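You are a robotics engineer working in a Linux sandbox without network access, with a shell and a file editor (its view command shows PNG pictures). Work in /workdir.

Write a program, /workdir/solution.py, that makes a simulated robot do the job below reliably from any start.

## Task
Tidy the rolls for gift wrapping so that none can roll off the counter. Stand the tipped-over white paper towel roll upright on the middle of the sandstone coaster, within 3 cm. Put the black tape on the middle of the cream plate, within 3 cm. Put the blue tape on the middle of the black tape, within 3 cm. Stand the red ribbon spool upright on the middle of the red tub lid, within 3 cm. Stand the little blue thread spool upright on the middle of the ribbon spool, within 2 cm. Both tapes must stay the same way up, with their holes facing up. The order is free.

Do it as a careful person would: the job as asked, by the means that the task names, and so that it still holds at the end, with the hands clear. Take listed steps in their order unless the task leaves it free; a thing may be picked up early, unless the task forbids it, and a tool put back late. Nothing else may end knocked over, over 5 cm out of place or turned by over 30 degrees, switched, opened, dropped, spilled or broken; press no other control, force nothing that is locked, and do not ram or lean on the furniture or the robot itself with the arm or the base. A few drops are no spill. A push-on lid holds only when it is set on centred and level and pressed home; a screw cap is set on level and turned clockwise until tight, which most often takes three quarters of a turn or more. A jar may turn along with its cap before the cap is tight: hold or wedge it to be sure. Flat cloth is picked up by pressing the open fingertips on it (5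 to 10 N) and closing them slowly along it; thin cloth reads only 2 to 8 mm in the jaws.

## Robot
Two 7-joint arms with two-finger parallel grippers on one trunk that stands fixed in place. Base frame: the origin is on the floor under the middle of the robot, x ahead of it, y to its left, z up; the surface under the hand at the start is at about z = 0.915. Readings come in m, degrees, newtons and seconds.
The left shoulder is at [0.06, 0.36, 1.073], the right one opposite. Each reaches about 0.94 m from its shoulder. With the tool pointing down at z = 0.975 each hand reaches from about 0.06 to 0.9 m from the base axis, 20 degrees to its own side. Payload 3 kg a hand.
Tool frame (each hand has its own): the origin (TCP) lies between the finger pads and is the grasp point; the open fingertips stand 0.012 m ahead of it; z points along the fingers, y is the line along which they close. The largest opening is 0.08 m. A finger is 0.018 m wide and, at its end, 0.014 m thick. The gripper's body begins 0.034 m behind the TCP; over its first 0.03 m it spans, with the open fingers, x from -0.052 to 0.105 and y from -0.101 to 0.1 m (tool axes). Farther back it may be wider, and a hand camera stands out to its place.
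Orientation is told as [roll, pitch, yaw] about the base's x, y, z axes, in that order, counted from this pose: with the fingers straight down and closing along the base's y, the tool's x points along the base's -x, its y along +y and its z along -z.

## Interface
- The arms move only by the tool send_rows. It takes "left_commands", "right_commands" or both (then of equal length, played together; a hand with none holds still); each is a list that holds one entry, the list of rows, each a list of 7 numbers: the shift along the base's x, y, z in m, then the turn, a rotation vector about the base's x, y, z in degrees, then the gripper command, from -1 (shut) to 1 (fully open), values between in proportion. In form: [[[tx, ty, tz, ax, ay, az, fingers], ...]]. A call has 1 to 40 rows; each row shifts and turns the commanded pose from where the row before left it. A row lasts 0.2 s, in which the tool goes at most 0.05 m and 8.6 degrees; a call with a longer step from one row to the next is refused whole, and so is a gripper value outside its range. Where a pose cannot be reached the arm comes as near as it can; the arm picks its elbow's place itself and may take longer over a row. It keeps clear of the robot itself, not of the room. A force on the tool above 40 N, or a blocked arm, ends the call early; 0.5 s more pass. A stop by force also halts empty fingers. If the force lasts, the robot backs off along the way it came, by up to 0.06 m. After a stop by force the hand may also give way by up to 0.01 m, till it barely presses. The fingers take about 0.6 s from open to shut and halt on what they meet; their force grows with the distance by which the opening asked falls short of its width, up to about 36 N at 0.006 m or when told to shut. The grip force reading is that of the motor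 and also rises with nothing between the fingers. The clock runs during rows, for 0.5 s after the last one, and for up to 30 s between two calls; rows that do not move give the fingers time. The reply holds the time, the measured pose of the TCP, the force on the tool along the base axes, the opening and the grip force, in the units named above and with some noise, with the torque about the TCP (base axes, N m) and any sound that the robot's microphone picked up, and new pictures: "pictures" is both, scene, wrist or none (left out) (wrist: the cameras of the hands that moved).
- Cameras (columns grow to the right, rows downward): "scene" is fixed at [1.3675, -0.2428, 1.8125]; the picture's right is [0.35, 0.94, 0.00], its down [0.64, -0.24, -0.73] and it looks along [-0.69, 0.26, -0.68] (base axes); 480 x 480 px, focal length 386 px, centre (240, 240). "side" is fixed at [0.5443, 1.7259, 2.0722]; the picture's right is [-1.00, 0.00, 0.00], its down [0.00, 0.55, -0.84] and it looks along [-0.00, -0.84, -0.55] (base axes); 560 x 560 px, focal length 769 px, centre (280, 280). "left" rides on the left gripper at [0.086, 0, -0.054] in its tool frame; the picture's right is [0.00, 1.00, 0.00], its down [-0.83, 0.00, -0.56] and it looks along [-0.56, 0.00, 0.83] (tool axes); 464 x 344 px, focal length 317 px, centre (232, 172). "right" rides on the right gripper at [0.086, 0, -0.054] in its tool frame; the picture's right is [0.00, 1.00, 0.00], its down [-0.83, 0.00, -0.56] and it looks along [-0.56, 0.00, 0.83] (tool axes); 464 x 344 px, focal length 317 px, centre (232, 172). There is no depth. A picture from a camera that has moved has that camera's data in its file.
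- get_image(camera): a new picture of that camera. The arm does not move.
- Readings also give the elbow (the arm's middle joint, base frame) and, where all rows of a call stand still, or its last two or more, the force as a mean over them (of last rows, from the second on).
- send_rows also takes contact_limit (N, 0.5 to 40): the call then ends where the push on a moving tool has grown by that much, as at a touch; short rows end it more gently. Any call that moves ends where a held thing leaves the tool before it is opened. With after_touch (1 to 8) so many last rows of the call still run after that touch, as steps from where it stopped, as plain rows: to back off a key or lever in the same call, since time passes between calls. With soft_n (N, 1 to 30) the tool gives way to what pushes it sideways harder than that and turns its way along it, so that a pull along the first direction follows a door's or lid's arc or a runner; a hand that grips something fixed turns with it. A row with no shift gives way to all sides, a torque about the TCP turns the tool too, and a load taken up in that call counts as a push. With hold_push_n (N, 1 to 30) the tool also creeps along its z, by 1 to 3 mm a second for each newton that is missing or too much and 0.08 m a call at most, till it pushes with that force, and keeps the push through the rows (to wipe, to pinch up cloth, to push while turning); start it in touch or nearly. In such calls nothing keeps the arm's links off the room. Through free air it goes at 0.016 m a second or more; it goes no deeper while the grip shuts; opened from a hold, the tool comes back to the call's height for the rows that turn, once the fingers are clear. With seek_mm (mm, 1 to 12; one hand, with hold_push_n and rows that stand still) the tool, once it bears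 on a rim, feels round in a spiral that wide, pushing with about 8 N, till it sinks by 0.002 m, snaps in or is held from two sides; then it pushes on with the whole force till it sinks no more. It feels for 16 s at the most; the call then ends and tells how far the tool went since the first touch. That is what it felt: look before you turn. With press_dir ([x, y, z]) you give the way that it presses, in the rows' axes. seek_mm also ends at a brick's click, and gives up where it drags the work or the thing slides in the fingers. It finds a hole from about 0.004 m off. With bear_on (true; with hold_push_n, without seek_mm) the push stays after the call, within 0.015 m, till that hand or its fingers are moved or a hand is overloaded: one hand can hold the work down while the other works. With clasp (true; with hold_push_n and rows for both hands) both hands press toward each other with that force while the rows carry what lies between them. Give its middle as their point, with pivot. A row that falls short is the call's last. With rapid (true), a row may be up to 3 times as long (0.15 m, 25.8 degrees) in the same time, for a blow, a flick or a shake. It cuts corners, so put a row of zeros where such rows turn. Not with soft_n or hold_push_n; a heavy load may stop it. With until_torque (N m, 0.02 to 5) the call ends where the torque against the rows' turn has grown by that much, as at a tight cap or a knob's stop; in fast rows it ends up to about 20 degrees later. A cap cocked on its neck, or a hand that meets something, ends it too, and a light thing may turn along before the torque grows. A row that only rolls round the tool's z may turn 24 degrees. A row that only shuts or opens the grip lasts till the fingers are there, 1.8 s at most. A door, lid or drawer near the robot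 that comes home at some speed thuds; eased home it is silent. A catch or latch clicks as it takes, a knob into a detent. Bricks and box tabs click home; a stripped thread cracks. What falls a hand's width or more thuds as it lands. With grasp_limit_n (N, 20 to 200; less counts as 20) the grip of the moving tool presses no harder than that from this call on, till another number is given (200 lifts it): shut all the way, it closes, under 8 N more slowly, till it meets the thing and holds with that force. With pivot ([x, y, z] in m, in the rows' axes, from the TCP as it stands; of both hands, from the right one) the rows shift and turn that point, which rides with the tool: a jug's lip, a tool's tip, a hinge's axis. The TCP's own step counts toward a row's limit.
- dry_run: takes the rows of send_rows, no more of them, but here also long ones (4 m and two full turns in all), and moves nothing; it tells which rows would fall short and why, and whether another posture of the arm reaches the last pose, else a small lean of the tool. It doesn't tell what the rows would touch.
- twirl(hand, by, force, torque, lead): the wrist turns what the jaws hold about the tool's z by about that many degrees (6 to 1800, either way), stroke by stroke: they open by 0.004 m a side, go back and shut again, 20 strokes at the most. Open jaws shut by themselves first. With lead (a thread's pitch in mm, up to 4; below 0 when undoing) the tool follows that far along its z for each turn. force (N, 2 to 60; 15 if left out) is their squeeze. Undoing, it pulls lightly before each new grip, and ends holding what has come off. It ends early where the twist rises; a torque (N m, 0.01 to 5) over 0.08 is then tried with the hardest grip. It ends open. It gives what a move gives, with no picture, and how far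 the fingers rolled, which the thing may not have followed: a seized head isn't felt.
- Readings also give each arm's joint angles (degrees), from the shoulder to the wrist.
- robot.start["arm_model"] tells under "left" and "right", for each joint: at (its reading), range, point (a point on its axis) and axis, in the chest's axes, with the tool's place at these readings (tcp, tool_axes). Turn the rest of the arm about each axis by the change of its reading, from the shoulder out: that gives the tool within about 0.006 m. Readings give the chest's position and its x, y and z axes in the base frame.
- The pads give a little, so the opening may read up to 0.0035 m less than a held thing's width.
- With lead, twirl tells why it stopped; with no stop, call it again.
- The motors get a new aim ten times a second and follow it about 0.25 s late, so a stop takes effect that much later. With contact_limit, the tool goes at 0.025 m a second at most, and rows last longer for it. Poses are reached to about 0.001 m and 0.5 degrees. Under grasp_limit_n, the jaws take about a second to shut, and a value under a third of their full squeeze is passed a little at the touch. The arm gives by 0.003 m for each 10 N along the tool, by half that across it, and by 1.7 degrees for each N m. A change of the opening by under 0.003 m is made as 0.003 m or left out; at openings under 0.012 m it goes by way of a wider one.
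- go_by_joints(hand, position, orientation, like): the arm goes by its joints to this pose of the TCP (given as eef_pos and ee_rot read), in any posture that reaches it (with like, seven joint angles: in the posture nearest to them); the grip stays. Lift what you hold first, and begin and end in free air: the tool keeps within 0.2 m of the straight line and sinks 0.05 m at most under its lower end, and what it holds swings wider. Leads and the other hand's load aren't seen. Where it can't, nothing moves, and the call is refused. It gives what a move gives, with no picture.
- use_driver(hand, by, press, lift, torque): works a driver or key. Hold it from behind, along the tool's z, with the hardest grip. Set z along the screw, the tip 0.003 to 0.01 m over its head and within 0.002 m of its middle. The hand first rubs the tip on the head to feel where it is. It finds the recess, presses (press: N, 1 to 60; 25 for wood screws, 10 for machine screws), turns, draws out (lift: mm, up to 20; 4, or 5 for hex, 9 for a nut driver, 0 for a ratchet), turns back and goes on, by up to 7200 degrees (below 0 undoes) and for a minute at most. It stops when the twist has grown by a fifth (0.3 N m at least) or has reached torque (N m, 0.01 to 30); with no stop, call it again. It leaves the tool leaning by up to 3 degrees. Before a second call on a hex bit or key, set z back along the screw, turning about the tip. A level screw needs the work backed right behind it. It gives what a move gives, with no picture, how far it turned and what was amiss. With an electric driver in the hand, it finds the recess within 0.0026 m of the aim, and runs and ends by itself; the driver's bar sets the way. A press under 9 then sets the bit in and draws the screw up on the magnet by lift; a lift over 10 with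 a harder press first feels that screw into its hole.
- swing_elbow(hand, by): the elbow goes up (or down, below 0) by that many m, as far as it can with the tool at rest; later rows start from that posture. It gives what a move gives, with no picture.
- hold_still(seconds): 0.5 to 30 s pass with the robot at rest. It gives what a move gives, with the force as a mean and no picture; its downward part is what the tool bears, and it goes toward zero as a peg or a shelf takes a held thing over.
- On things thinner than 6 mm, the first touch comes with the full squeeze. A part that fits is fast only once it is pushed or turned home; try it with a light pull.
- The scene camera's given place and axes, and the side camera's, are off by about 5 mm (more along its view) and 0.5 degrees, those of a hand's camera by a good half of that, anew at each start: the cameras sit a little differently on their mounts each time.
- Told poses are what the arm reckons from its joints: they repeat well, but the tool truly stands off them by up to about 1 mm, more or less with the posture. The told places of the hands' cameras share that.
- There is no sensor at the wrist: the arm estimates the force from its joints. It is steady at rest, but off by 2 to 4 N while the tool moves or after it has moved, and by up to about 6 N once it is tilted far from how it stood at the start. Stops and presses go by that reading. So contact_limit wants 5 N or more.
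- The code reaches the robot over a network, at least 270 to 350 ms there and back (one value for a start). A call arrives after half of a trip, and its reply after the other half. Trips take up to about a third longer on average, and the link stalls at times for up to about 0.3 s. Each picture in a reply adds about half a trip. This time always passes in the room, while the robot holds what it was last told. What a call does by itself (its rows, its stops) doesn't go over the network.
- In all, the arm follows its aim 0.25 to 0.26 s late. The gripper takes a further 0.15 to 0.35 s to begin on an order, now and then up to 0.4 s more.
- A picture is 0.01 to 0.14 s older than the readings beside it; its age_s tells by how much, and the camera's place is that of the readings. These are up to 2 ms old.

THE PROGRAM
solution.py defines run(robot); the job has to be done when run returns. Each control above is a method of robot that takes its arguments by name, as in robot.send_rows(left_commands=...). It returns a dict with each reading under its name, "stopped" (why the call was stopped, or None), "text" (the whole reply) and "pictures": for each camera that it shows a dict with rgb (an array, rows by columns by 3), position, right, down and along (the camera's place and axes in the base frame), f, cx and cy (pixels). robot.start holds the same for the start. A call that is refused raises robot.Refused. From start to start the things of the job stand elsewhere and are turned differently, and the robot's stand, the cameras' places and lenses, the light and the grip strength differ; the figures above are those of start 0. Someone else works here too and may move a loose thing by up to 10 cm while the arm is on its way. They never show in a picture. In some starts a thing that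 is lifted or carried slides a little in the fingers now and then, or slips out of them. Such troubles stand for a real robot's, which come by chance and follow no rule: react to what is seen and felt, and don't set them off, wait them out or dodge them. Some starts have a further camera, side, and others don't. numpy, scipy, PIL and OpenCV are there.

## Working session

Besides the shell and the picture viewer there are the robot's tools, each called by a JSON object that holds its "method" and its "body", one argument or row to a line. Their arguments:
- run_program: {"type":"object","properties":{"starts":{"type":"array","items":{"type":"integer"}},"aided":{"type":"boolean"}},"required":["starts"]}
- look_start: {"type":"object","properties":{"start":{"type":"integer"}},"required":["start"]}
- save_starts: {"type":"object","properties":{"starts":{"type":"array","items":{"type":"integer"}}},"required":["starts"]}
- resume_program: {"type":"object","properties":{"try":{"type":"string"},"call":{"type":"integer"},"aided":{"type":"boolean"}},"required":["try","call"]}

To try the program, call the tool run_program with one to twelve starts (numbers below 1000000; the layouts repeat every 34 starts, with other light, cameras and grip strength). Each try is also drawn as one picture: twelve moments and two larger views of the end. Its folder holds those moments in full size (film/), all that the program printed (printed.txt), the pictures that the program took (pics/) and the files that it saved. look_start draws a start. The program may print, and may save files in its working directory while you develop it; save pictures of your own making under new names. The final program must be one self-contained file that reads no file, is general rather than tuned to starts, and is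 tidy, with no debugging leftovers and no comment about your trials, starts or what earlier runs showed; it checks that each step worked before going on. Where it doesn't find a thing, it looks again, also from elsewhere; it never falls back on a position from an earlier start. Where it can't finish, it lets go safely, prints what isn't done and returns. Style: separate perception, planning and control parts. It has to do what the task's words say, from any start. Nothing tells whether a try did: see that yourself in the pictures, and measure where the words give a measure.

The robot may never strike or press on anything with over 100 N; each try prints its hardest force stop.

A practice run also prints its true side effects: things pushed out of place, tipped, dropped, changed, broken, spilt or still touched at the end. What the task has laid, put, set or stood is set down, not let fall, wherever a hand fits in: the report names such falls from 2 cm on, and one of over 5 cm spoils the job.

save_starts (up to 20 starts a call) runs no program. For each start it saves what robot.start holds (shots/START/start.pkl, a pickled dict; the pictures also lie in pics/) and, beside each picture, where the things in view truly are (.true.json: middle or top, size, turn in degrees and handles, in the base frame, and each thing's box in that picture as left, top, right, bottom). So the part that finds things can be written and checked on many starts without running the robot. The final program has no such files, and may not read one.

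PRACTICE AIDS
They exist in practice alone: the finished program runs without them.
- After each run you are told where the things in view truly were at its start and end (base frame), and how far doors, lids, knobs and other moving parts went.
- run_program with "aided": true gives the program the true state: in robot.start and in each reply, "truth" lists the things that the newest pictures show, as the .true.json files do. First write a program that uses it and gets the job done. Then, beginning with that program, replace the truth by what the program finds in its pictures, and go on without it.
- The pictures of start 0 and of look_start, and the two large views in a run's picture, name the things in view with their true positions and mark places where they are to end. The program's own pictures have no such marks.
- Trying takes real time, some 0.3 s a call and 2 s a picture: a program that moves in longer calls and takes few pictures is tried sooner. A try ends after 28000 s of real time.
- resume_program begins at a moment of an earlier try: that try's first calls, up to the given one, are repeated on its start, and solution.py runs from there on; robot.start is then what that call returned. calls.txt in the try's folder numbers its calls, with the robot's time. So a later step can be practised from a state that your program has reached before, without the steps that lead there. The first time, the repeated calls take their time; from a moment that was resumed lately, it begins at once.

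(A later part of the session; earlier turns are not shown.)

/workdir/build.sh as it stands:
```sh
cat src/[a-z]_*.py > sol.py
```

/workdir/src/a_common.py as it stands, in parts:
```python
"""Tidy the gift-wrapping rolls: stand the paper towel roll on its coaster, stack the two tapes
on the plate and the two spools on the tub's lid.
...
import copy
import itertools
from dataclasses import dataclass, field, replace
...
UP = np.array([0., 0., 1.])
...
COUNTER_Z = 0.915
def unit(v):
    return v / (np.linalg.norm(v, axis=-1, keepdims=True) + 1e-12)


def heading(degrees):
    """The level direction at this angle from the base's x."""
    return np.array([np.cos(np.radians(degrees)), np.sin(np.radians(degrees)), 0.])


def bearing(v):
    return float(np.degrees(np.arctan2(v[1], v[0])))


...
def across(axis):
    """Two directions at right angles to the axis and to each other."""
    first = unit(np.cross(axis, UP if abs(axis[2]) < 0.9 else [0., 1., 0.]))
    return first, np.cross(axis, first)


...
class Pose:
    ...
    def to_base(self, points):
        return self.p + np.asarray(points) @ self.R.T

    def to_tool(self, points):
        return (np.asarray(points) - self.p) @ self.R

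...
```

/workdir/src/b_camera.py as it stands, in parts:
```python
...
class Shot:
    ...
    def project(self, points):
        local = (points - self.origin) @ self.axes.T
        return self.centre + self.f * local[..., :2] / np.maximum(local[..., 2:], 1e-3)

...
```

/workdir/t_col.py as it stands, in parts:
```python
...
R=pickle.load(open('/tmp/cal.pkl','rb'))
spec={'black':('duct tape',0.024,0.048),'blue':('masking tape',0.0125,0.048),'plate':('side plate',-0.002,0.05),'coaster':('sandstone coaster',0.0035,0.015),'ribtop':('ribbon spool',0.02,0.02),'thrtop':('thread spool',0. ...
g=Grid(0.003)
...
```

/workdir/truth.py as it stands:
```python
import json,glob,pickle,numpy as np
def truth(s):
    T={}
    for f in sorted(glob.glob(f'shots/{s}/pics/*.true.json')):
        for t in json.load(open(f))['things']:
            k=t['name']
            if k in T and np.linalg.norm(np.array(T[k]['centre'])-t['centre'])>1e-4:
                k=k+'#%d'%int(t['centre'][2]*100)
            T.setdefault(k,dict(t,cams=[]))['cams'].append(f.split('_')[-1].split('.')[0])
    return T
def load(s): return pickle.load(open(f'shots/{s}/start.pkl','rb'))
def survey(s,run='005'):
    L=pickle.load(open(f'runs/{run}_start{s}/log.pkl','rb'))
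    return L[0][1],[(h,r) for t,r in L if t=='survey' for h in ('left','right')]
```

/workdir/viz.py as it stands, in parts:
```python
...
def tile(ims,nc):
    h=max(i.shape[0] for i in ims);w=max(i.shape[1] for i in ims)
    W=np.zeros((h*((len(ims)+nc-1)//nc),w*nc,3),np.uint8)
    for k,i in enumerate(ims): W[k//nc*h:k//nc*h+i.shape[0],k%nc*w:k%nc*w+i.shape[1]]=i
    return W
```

View /tmp/a.png

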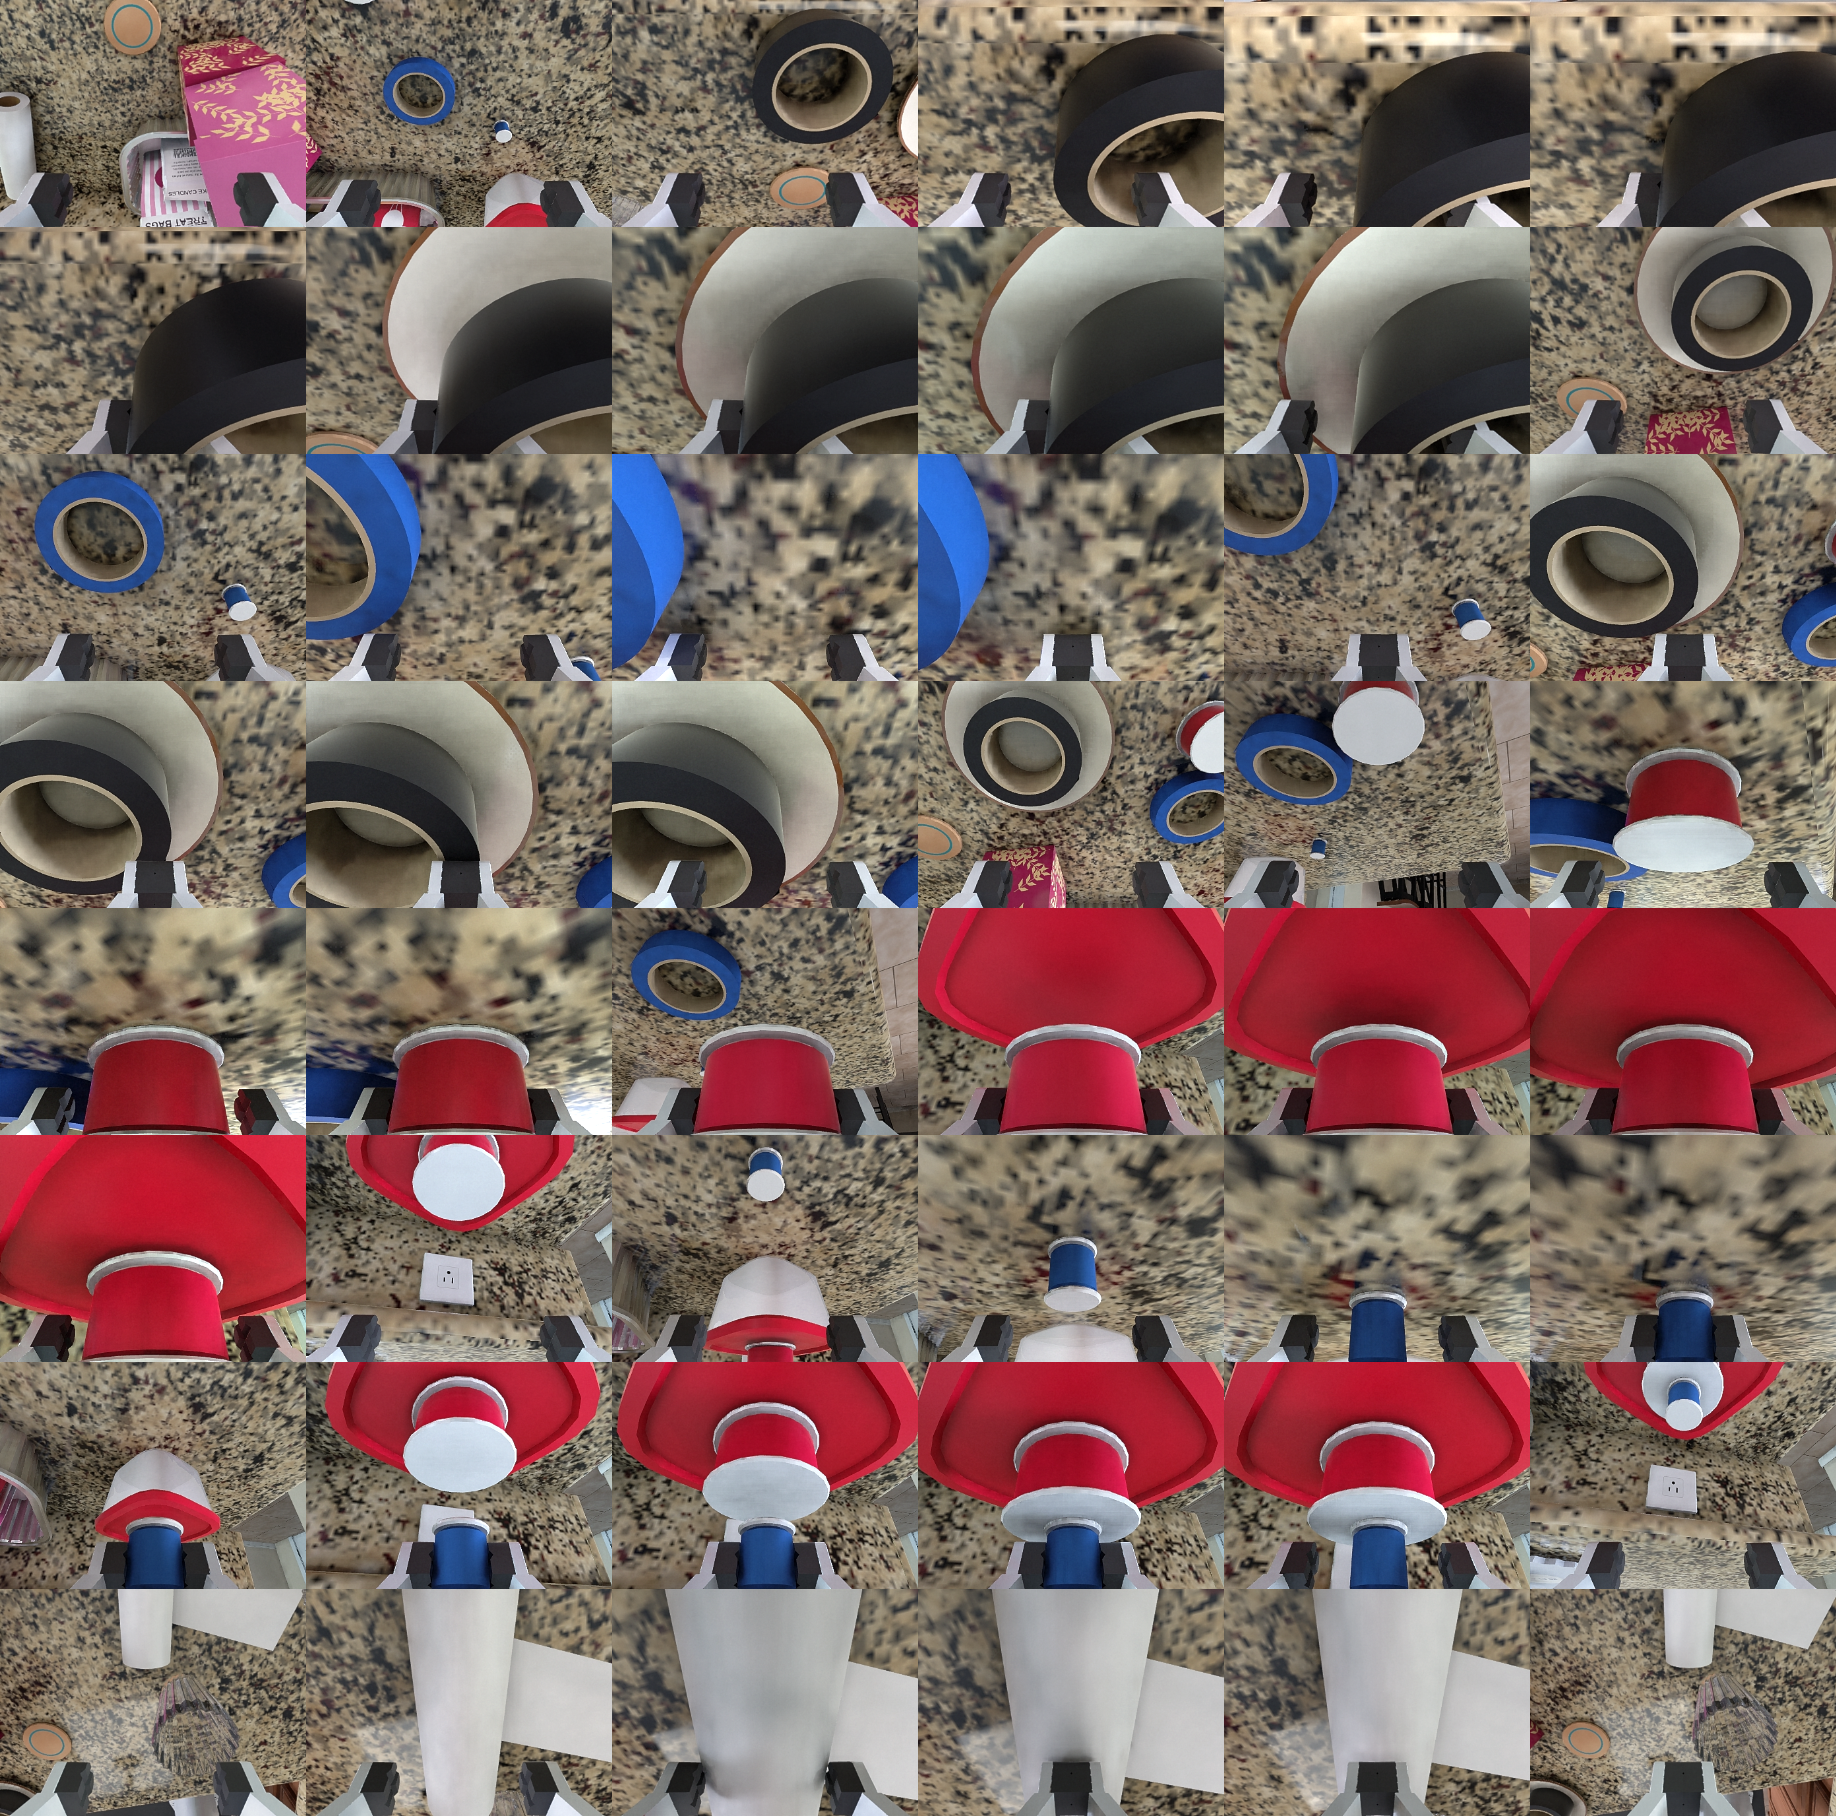

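```bash
cd /workdir && cat > src/c_things.py <<'E'


# ======================================================================================
# Perception: the things of the job
# ======================================================================================

@dataclass(frozen=True)
class Kind:
    """A round thing: its size, the colours of its body and what shows on its end face."""
    name: str
    radius: float
    height: float
    body: tuple
    face: str = None
    hole: float = 0.
    squareness: float = 2.

    @property
    def flat(self):
        return self.height < 0.3 * self.radius


ROLL = Kind('paper towel roll', 0.035, 0.28, ('white',))
COASTER = Kind('coaster', 0.05, 0.007, ('tan',))
BLACK_TAPE = Kind('black tape', 0.0575, 0.048, ('black',), 'black', hole=0.041)
BLUE_TAPE = Kind('blue tape', 0.056, 0.025, ('blue',), 'blue', hole=0.041)
PLATE = Kind('plate', 0.092, 0.018, ('cream',))
RIBBON = Kind('ribbon spool', 0.034, 0.04, ('white', 'red'), 'white')
THREAD = Kind('thread spool', 0.0145, 0.032, ('white', 'blue'), 'white')
LID = Kind('tub lid', 0.081, 0.01, ('red',), squareness=5.)

PLATE_WELL = 0.0115
TUB_HEIGHT = 0.093


@dataclass(frozen=True, eq=False)
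class Thing:
    """Where a thing is: its middle, its axis and (for the lid) its turn about that axis."""
    kind: Kind
    centre: np.ndarray
    axis: np.ndarray = field(default_factory=UP.copy)
    spin: float = 0.
    quality: float = 1.

    @property
    def lean(self):
        return float(np.degrees(np.arccos(min(1., abs(self.axis[2])))))

    @property
    def half_height(self):
        """How far it extends above and below its middle."""
        up = min(1., abs(self.axis[2]))
        return self.kind.height / 2 * up + self.kind.radius * np.sqrt(1 - up * up)

    @property
    def seat(self):
        """The middle of the face on which another thing can stand."""
        return self.centre + UP * (self.half_height - (PLATE_WELL if self.kind is PLATE else 0.))

    def rims(self, margin=0., count=16):
        """Points round both of its ends."""
        angles = np.linspace(0, 2 * np.pi, count, endpoint=False)[:, None]
        a, b = across(self.axis)
        ring = (self.kind.radius + margin) * (np.cos(angles) * a + np.sin(angles) * b)
        end = self.axis * (self.kind.height / 2 + margin)
        return self.centre + np.r_[ring + end, ring - end]

    def into_tool(self, pose):
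        return replace(self, centre=pose.to_tool(self.centre), axis=self.axis @ pose.R)

    def out_of_tool(self, pose):
        return replace(self, centre=pose.to_base(self.centre), axis=pose.R @ self.axis)


def ramp(x, low, high):
    return np.clip((x - low) / (high - low), 0, 1)


def counter_colour(shot):
    """The mean colour of the speckled counter in this shot; None where too little of it shows."""
    small = cv2.resize(shot.rgb, None, fx=0.5, fy=0.5, interpolation=cv2.INTER_AREA) + np.float32(1)
    mean = cv2.GaussianBlur(small, (0, 0), 5)
    grain = cv2.GaussianBlur(np.abs(small - cv2.GaussianBlur(small, (0, 0), 3))[..., 1], (0, 0), 5)
    r, g, b = np.moveaxis(mean, 2, 0)
    speckled = ((grain > 0.09 * g) & (r > 0.98 * g) & (r < 1.3 * g) & (b > 0.68 * g) & (b < 0.9 * r)
                & (cv2.erode(shot.usable, np.ones((21, 21), np.uint8))[::2, ::2] > 0))
    return np.median(mean[speckled], axis=0) if speckled.mean() > 0.08 else None


def sort_colours(shot, counter):
    """For each colour name, how well each pixel fits it (0 to 255), relative to the counter."""
    ratio = cv2.GaussianBlur(shot.rgb, (0, 0), 0.7) / counter.astype(np.float32)
    light = ratio.mean(axis=2)
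    r, g, b = np.moveaxis(ratio / (light[..., None] + 0.03), 2, 0)
    cool = b - r
    colours = {
        'white': ramp(light, 1.0, 1.5) * ramp(cool, 0.09, 0.2) * ramp(cool, 0.7, 0.5),
        'cream': ramp(light, 0.95, 1.45) * ramp(cool, 0.02, 0.09) * ramp(cool, 0.32, 0.23),
        'tan': ramp(cool, -0.12, -0.24) * ramp(g, 0.72, 0.85) * ramp(light, 0.6, 0.85),
        'blue': ramp(cool, 0.55, 0.95),
        'red': ramp(r - g, 0.6, 1.1),
        'black': ramp(light, 0.9, 0.55) * ramp(np.abs(cool - 0.25), 0.6, 0.4)}
    return {name: (255 * fit).astype(np.uint8) for name, fit in colours.items()}


def colour_map(shot, names):
    """An image with the fit to any of the named colours in one channel and `usable` in the other."""
    if names not in shot.colours:
        fit = functools.reduce(cv2.add, (shot.colours[name] for name in names))
        shot.colours[names] = np.dstack([fit, shot.usable * np.uint8(255)])
    return shot.colours[names]


def sample(shot, names, points):
    """The fit to these colours at the points (rows by columns by 3), and which of them show."""
    pixels = np.clip(shot.project(points), -9, 9999).astype(np.float32)
    values = cv2.remap(colour_map(shot, names), pixels, None, cv2.INTER_LINEAR)
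    return values[..., 0] * np.float32(1 / 255), values[..., 1] == 255


def edges(kind, centres, axes, spins, eye, count):
    """The edges that a thing would show to this eye, for many guesses at its pose.

    Each edge is (colours, points, tangents, a point on the coloured side, which points count).
    """
    centres, axes = centres[:, None], axes[:, None]
    axes = axes * np.where(np.sum((eye - centres) * axes, -1, keepdims=True) < 0, -1, 1)
    a = unit(np.cross(np.where(np.abs(axes[..., 1:2]) < 0.9, [0., 1., 0.], [1., 0., 0.]), axes))
    b = np.cross(axes, a)
    angles = (np.arange(count) + 0.5)[None, :, None] * 2 * np.pi / count
    turned = angles - np.radians(spins)[:, None, None]
    bulge = (np.abs(np.cos(turned)) ** kind.squareness
             + np.abs(np.sin(turned)) ** kind.squareness) ** (-1 / kind.squareness)
    out = (np.cos(angles) * a + np.sin(angles) * b) * bulge
    tangents = np.roll(out, 1, axis=1) - np.roll(out, -1, axis=1)
    near, far = centres + axes * kind.height / 2, centres - axes * kind.height / 2
    everywhere = np.ones(out.shape[:2], bool)
    if kind.flat:
        return [(kind.body, near + kind.radius * out, tangents, near, everywhere)]

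    to_eye = eye - centres
    face_shows = np.sum(to_eye * axes, -1) > kind.height / 2
    side_shows = np.sum(to_eye * out, -1) > kind.radius
    found = [(kind.body, near + kind.radius * out, tangents, centres, side_shows != face_shows),
             (kind.body, far + kind.radius * out, tangents, centres, side_shows)]

    sideways = to_eye - axes * np.sum(to_eye * axes, -1, keepdims=True)
    cosine = np.minimum(kind.radius / (np.linalg.norm(sideways, axis=-1, keepdims=True) + 1e-9), 1)
    steps = int(np.ceil(count * kind.height / (2 * np.pi * kind.radius)))
    along = ((np.arange(steps) + 0.5) / steps - 0.5)[None, :, None] * kind.height * axes
    for sign in (-1, 1):
        flank = cosine * unit(sideways) + sign * np.sqrt(1 - cosine ** 2) * np.cross(axes, unit(sideways))
        found.append((kind.body, centres + kind.radius * flank + along, axes, centres,
                      np.repeat(cosine[..., 0] < 0.6, steps, axis=1)))
    if kind.hole:
        found.append(((kind.face,), near + kind.hole * out, tangents, near + kind.radius * out,
                      everywhere & face_shows))
    elif kind.face:
        found.append(((kind.face,), near + kind.radius * out, tangents, near, everywhere & face_shows))
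    return found


def edge_fit(kind, guesses, shot, slack, count):
    """For each guess: the mean contrast along its edges in this shot, and the share that shows."""
    total = shown = wanted = 0
    for colours, points, tangents, inner, counted in edges(kind, *guesses, shot.origin, count):
        rays = points - shot.origin
        inward = unit(np.cross(tangents, rays))
        inward *= np.sign(np.sum(inward * (inner - points), -1, keepdims=True))
        inward *= np.maximum(slack, 1.2 * np.linalg.norm(rays, axis=-1, keepdims=True) / shot.f)
        inside, inside_shows = sample(shot, colours, points + inward)
        outside, outside_shows = sample(shot, colours, points - inward)
        shows = counted & inside_shows & outside_shows
        total = total + np.sum((inside - outside) * shows, axis=1)
        shown, wanted = shown + shows.sum(axis=1), wanted + counted.sum(axis=1)
    return total / (shown + 1e-6), shown / (wanted + 1e-6)


def evidence(kind, guesses, shots, slack, count=24):
    """How strongly the shots together speak for each guess. A shot may have the thing hidden."""
    total = 0
    for shot in shots:
        contrast, share = edge_fit(kind, guesses, shot, slack, count)
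        total = total + np.maximum((contrast - 0.15) * np.sqrt(share), -0.03)
    return total


def refine(thing, shots, shifts, tilts=(), spread=0.008, rounds=6):
    """Improve a guess, by shifts along and tilts about the given directions."""
    kind, random = thing.kind, np.random.default_rng(0)
    shifts, tilts = np.reshape(shifts, (-1, 3)), np.reshape(tilts, (-1, 3))
    lever = max(kind.radius, kind.height / 2)
    count = len(shifts) + len(tilts) + (kind.squareness > 2)

    def guesses(x):
        axes = thing.axis + np.cross(x[:, len(shifts):len(shifts) + len(tilts)] @ tilts / lever, thing.axis)
        spins = thing.spin + np.degrees(x[:, -1] / lever) * 2 * (kind.squareness > 2)
        return thing.centre + x[:, :len(shifts)] @ shifts, unit(axes), spins

    mean, cover = np.zeros(count), np.eye(count) * spread ** 2
    for slack in np.geomspace(0.6 * spread, 0.001, rounds):
        x = np.r_[[mean], random.multivariate_normal(mean, cover, 25 * count)]
        best = x[np.argsort(-evidence(kind, guesses(x), shots, slack, 32))[:3 * count]]
        mean, cover = best.mean(axis=0), 1.5 * np.cov(best.T) + np.eye(count) * (0.3 * slack) ** 2
    pose = guesses(mean[None])
    fits = [edge_fit(kind, pose, shot, min(0.003, kind.radius / 8), 48) for shot in shots]
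    quality = max(float(contrast[0] * min(1, share[0] / 0.4)) for contrast, share in fits)
    return Thing(kind, *(value[0] for value in pose), quality)


def showing(shots, centre, radius):
    """The shots in which some of this ball may show."""
    def shows(shot):
        depth = (centre - shot.origin) @ shot.axes[2]
        off = np.abs(shot.project(centre) - shot.centre) - shot.centre
        return depth > -radius and (depth < radius or off.max() < radius * shot.f / depth)
    return [shot for shot in shots if shows(shot)]


def search(kind, shots, level, low, high, lying=False):
    """The best fits of a thing that stands or lies on this level, within these bounds of x and y."""
    step = min(0.01, kind.radius / 3)
    x, y = np.meshgrid(np.arange(low[0], high[0], step), np.arange(low[1], high[1], step))
    z = level + (kind.radius if lying else kind.height / 2)
    centres = np.c_[x.ravel(), y.ravel(), np.full(x.size, z)]
    angles = np.arange(0, 180, 9 if kind is ROLL else 18) if lying else [None]
    spins = (0., 22., 45., 67.) if kind.squareness > 2 else (0.,)
    options = []
    for angle in angles:
        axis = UP if angle is None else heading(angle)
        filled = centres[best_filled(Thing(kind, np.zeros(3), axis), centres, shots, 500 // len(angles) + 60)]
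        options += [np.c_[filled, np.tile([*axis, spin], (len(filled), 1))] for spin in spins]
    options = np.concatenate(options)
    if not len(options):
        return []
    scores = evidence(kind, (options[:, :3], options[:, 3:6], options[:, 6]), shots, 0.7 * step, 16)
    fits = []
    while len(fits) < 3 and scores.max() > max(0.05, 0.3 * fits[0][0] if fits else 0):
        best = options[np.argmax(scores)]
        guess = Thing(kind, best[:3], best[3:6], best[6])
        views = showing(shots, guess.centre, max(kind.radius, kind.height / 2))
        fits.append((scores.max(), refine(guess, views, np.eye(3)[:2], [UP] * lying, 0.8 * step)))
        scores[np.linalg.norm(options[:, :3] - best[:3], axis=1) < kind.radius] = -1
    return [thing for _, thing in fits]


def best_filled(thing, centres, shots, keep):
    """The indices of the centres at which the shots show most of the thing's colours."""
    kind = thing.kind
    a, b = across(thing.axis)
    ring = (kind.hole + kind.radius) / 2 if kind.hole else 0.5 * kind.radius
    ends = (0.5, 0.5, 0.5, 0.5) if thing.lean < 45 and kind is not ROLL else (-0.4, -0.15, 0.15, 0.4)
    probes = [ring * out + end * kind.height * thing.axis for out, end in zip((a, b, -a, -b), ends)]
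    total = np.zeros(len(centres))
    for shot in shots:
        for part in np.array_split(np.arange(len(centres)), len(centres) // 30000 + 1):
            fit, shows = sample(shot, kind.body, centres[part, None] + probes)
            total[part] += np.where(shows, fit, 0.8).prod(axis=1) * shows.any(axis=1) - 0.1 * shows.all(axis=1)
    order = np.argsort(-total)[:keep]
    return order[total[order] > 0.05]


def weight_of(thing, shots):
    guess = thing.centre[None], thing.axis[None], np.array([thing.spin])
    return float(evidence(thing.kind, guess, shots, min(0.003, thing.kind.radius / 8), 48)[0])
E
sed -i 's/^import itertools/import functools\nimport itertools/' src/a_common.py
sh build.sh
cat > t_det.py <<'E'
from t_cal import *
import sys
np.set_printoptions(precision=1,suppress=True,linewidth=200)
TN={ROLL:'paper towel roll',COASTER:'sandstone coaster',BLACK_TAPE:'duct tape',BLUE_TAPE:'masking tape',PLATE:'side plate',RIBBON:'ribbon spool',THREAD:'thread spool',LID:'food tub lid'}
def colourise(S):
    for cam in {s.camera for s in S}:
        mine=[s for s in S if s.camera==cam]; cs=[counter_colour(s) for s in mine]
        hue=np.median([c/c.mean() for c in cs],0)
        for s,c in zip(mine,cs): s.colours=sort_colours(s,hue*c.mean())
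if __name__=='__main__':
  R=pickle.load(open('/tmp/cal.pkl','rb'))
  for s in map(int,sys.argv[1:]):
    S=R[s];colourise(S);T=truth(s);out=[];t0=time.time()
    for k,n in TN.items():
        t=time.time()
        f=search(k,S[:12],COUNTER_Z+(TUB_HEIGHT if k is LID else 0),(0.2,-0.8),(1.05,0.8),lying=k is ROLL)
        f=sorted(f,key=lambda x:-weight_of(x,S[:12]))
        e=(f[0].centre-T[n]['centre'])*1000
        out.append('%s %s q%.2f w%.1f%s%s'%(k.name[:5],e[:2],f[0].quality,weight_of(f[0],S[:12]),' b%.1f'%((bearing(f[0].axis)+14+90)%180-90) if k is ROLL else '',''.join(' (%.2f,%.1f)'%(x.quality,weight_of(x,S[:12])) for x in f[1:2])))
    print(s,'%.1fs'%(time.time()-t0),' | '.join(out))
E
python t_det.py 1 2 3 4 5 6 7 8 9 10 11 12
```

```text
1 3.6s paper [-0.9  0.9] q0.85 w2.9 b-0.1 (0.74,2.0) | coast [-2.9 -0.7] q0.92 w4.0 | black [-0.9 -0.4] q0.66 w1.3 | blue  [ 1. -1.] q1.00 w4.6 | plate [ 0.5 -1.1] q1.00 w2.7 | ribbo [ 0.8 -0.4] q0.96 w2.8 (0.48,0.6) | threa [ 0.8 -0.7] q0.92 w3.5 | tub l [-2.  -2.6] q0.85 w2.6
2 3.5s paper [-0.9  0.5] q0.75 w2.4 b-0.4 (0.75,2.4) | coast [-1.6 -1. ] q0.95 w3.9 | black [-0.8 -0.4] q0.74 w2.3 | blue  [-0.8 -0.5] q1.00 w4.7 | plate [-0.8 -1.2] q1.00 w3.7 | ribbo [-1.1 -0.5] q0.91 w3.5 (0.36,0.4) | threa [  91.2 -232.7] q0.78 w0.7 (0.69,0.6) | tub l [-4.8 -1.8] q0.86 w2.7
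3 3.3s paper [0.8 2.5] q0.81 w2.1 b-0.2 (0.58,1.3) | coast [-0.5  1.2] q0.88 w3.8 | black [0.6 1.5] q0.70 w2.7 | blue  [-0.   0.1] q1.00 w5.0 | plate [0.2 0.1] q1.00 w4.2 | ribbo [-0.3  0.3] q1.00 w4.1 | threa [-0.5  0.4] q0.94 w3.4 | tub l [-6.7 -3.4] q0.79 w2.0
4 3.6s paper [-0.5  0.4] q0.82 w2.7 b-0.5 (0.60,1.5) | coast [-0.3 -0.6] q0.87 w3.1 | black [-0.1  0.3] q0.76 w2.3 | blue  [-0.6 -0.1] q1.00 w4.6 | plate [-0.2 -0.2] q0.98 w2.5 | ribbo [-0.5  0.1] q1.00 w2.8 (0.50,0.4) | threa [  335.7 -1000.5] q0.31 w0.5 (0.30,0.3) | tub l [-3.2  0. ] q0.87 w3.1
5 3.8s paper [ 0.3 -0.7] q0.81 w2.7 b-0.0 (0.68,1.8) | coast [-1.1 -2.6] q0.85 w3.4 (0.30,0.2) | black [-0.2 -1.6] q0.71 w2.3 | blue  [ 0.6 -0.7] q1.00 w4.3 | plate [-0.6 -1.2] q0.99 w3.1 | ribbo [0.5 0. ] q0.91 w3.6 | threa [168.5 -27.6] q0.37 w0.4 (0.35,0.3) | tub l [-1.4 -0.8] q0.88 w3.3
6 3.7s paper [-0.5  0.1] q0.81 w2.6 b-0.2 (0.70,1.8) | coast [-2.  -0.3] q0.88 w3.4 | black [-0.2  0. ] q0.74 w2.2 | blue  [ 1.  -0.1] q1.00 w4.8 | plate [ 0.6 -0.2] q1.00 w3.6 | ribbo [1.  0.3] q1.00 w4.2 | threa [ 252.8 -187.1] q0.36 w0.4 (0.34,0.4) | tub l [-2.2 -2.5] q0.88 w2.4
7 3.6s paper [ 1.3 -0.6] q0.77 w2.3 b-0.3 (0.65,1.6) | coast [ 0.  -1.9] q0.90 w3.5 | black [ 1.  -0.9] q0.80 w1.8 | blue  [1.  0.3] q1.00 w4.4 | plate [ 0.7 -0.9] q0.99 w3.2 | ribbo [0.6 0.4] q0.92 w3.3 | threa [  6.2 -98.5] q0.31 w0.3 (0.35,0.3) | tub l [-2.3 -0.2] q0.84 w2.7
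8 3.7s paper [-1.  -4.2] q0.80 w2.5 b-0.3 (0.70,1.7) | coast [-1.7 -5.3] q0.97 w3.1 | black [ 0.6 -3.4] q0.67 w1.4 | blue  [ 0.8 -0.4] q1.00 w4.8 | plate [ 1.1 -1.8] q1.00 w3.4 | ribbo [ 0.8 -0.1] q0.93 w3.4 | threa [149.8  36.3] q0.37 w0.3 (0.28,0.3) | tub l [-1.8 -1.9] q0.82 w2.5
9 3.4s paper [0.1 2.7] q0.74 w2.2 b-0.1 (0.73,2.2) | coast [-1.8  1.3] q0.93 w3.8 | black [-1.1  0.9] q0.70 w2.0 | blue  [-1.6  0.8] q0.99 w4.2 | plate [-2.4  0.1] q0.99 w2.7 | ribbo [-1.   0.7] q0.89 w3.4 | threa [-1.4  0.9] q0.84 w3.1 | tub l [-4.1  0.4] q0.90 w2.4
10 3.4s paper [-1.4  0.5] q0.79 w2.5 b-0.2 (0.62,1.6) | coast [-0.6 -0.5] q0.91 w3.5 | black [-0.5 -0.4] q0.71 w2.0 | blue  [-0.7  1.2] q1.00 w4.3 | plate [-0.4 -0.5] q0.99 w3.0 | ribbo [-0.5  1.2] q1.00 w3.8 | threa [-0.8  1.4] q0.88 w3.2 (0.77,0.7) | tub l [-4.3 -0.8] q0.87 w2.3
11 3.3s paper [ 1.  -0.2] q0.82 w2.7 b-0.2 (0.69,1.9) | coast [-0.4 -1.2] q0.96 w4.2 | black [-0.2 -0.8] q0.69 w1.7 | blue  [ 0.7 -0.4] q0.97 w4.2 | plate [ 0.1 -1.2] q1.00 w2.6 | ribbo [ 1.  -0.1] q0.89 w3.5 | threa [ 0.9 -0.2] q0.96 w3.3 | tub l [-2.3 -1.2] q0.87 w2.4
12 3.3s paper [1.9 0.7] q0.74 w2.3 b-0.5 (0.57,1.5) | coast [ 0.2 -0.3] q0.97 w3.0 | black [1.1 0.3] q0.72 w2.5 | blue  [ 0.2 -0.8] q1.00 w4.4 | plate [ 0.7 -0.7] q1.00 w3.2 | ribbo [ 0.  -0.7] q0.94 w3.0 (0.46,0.4) | threa [-0.2 -0.9] q0.93 w3.9 | tub l [-3.6 -2. ] q0.78 w2.5
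```

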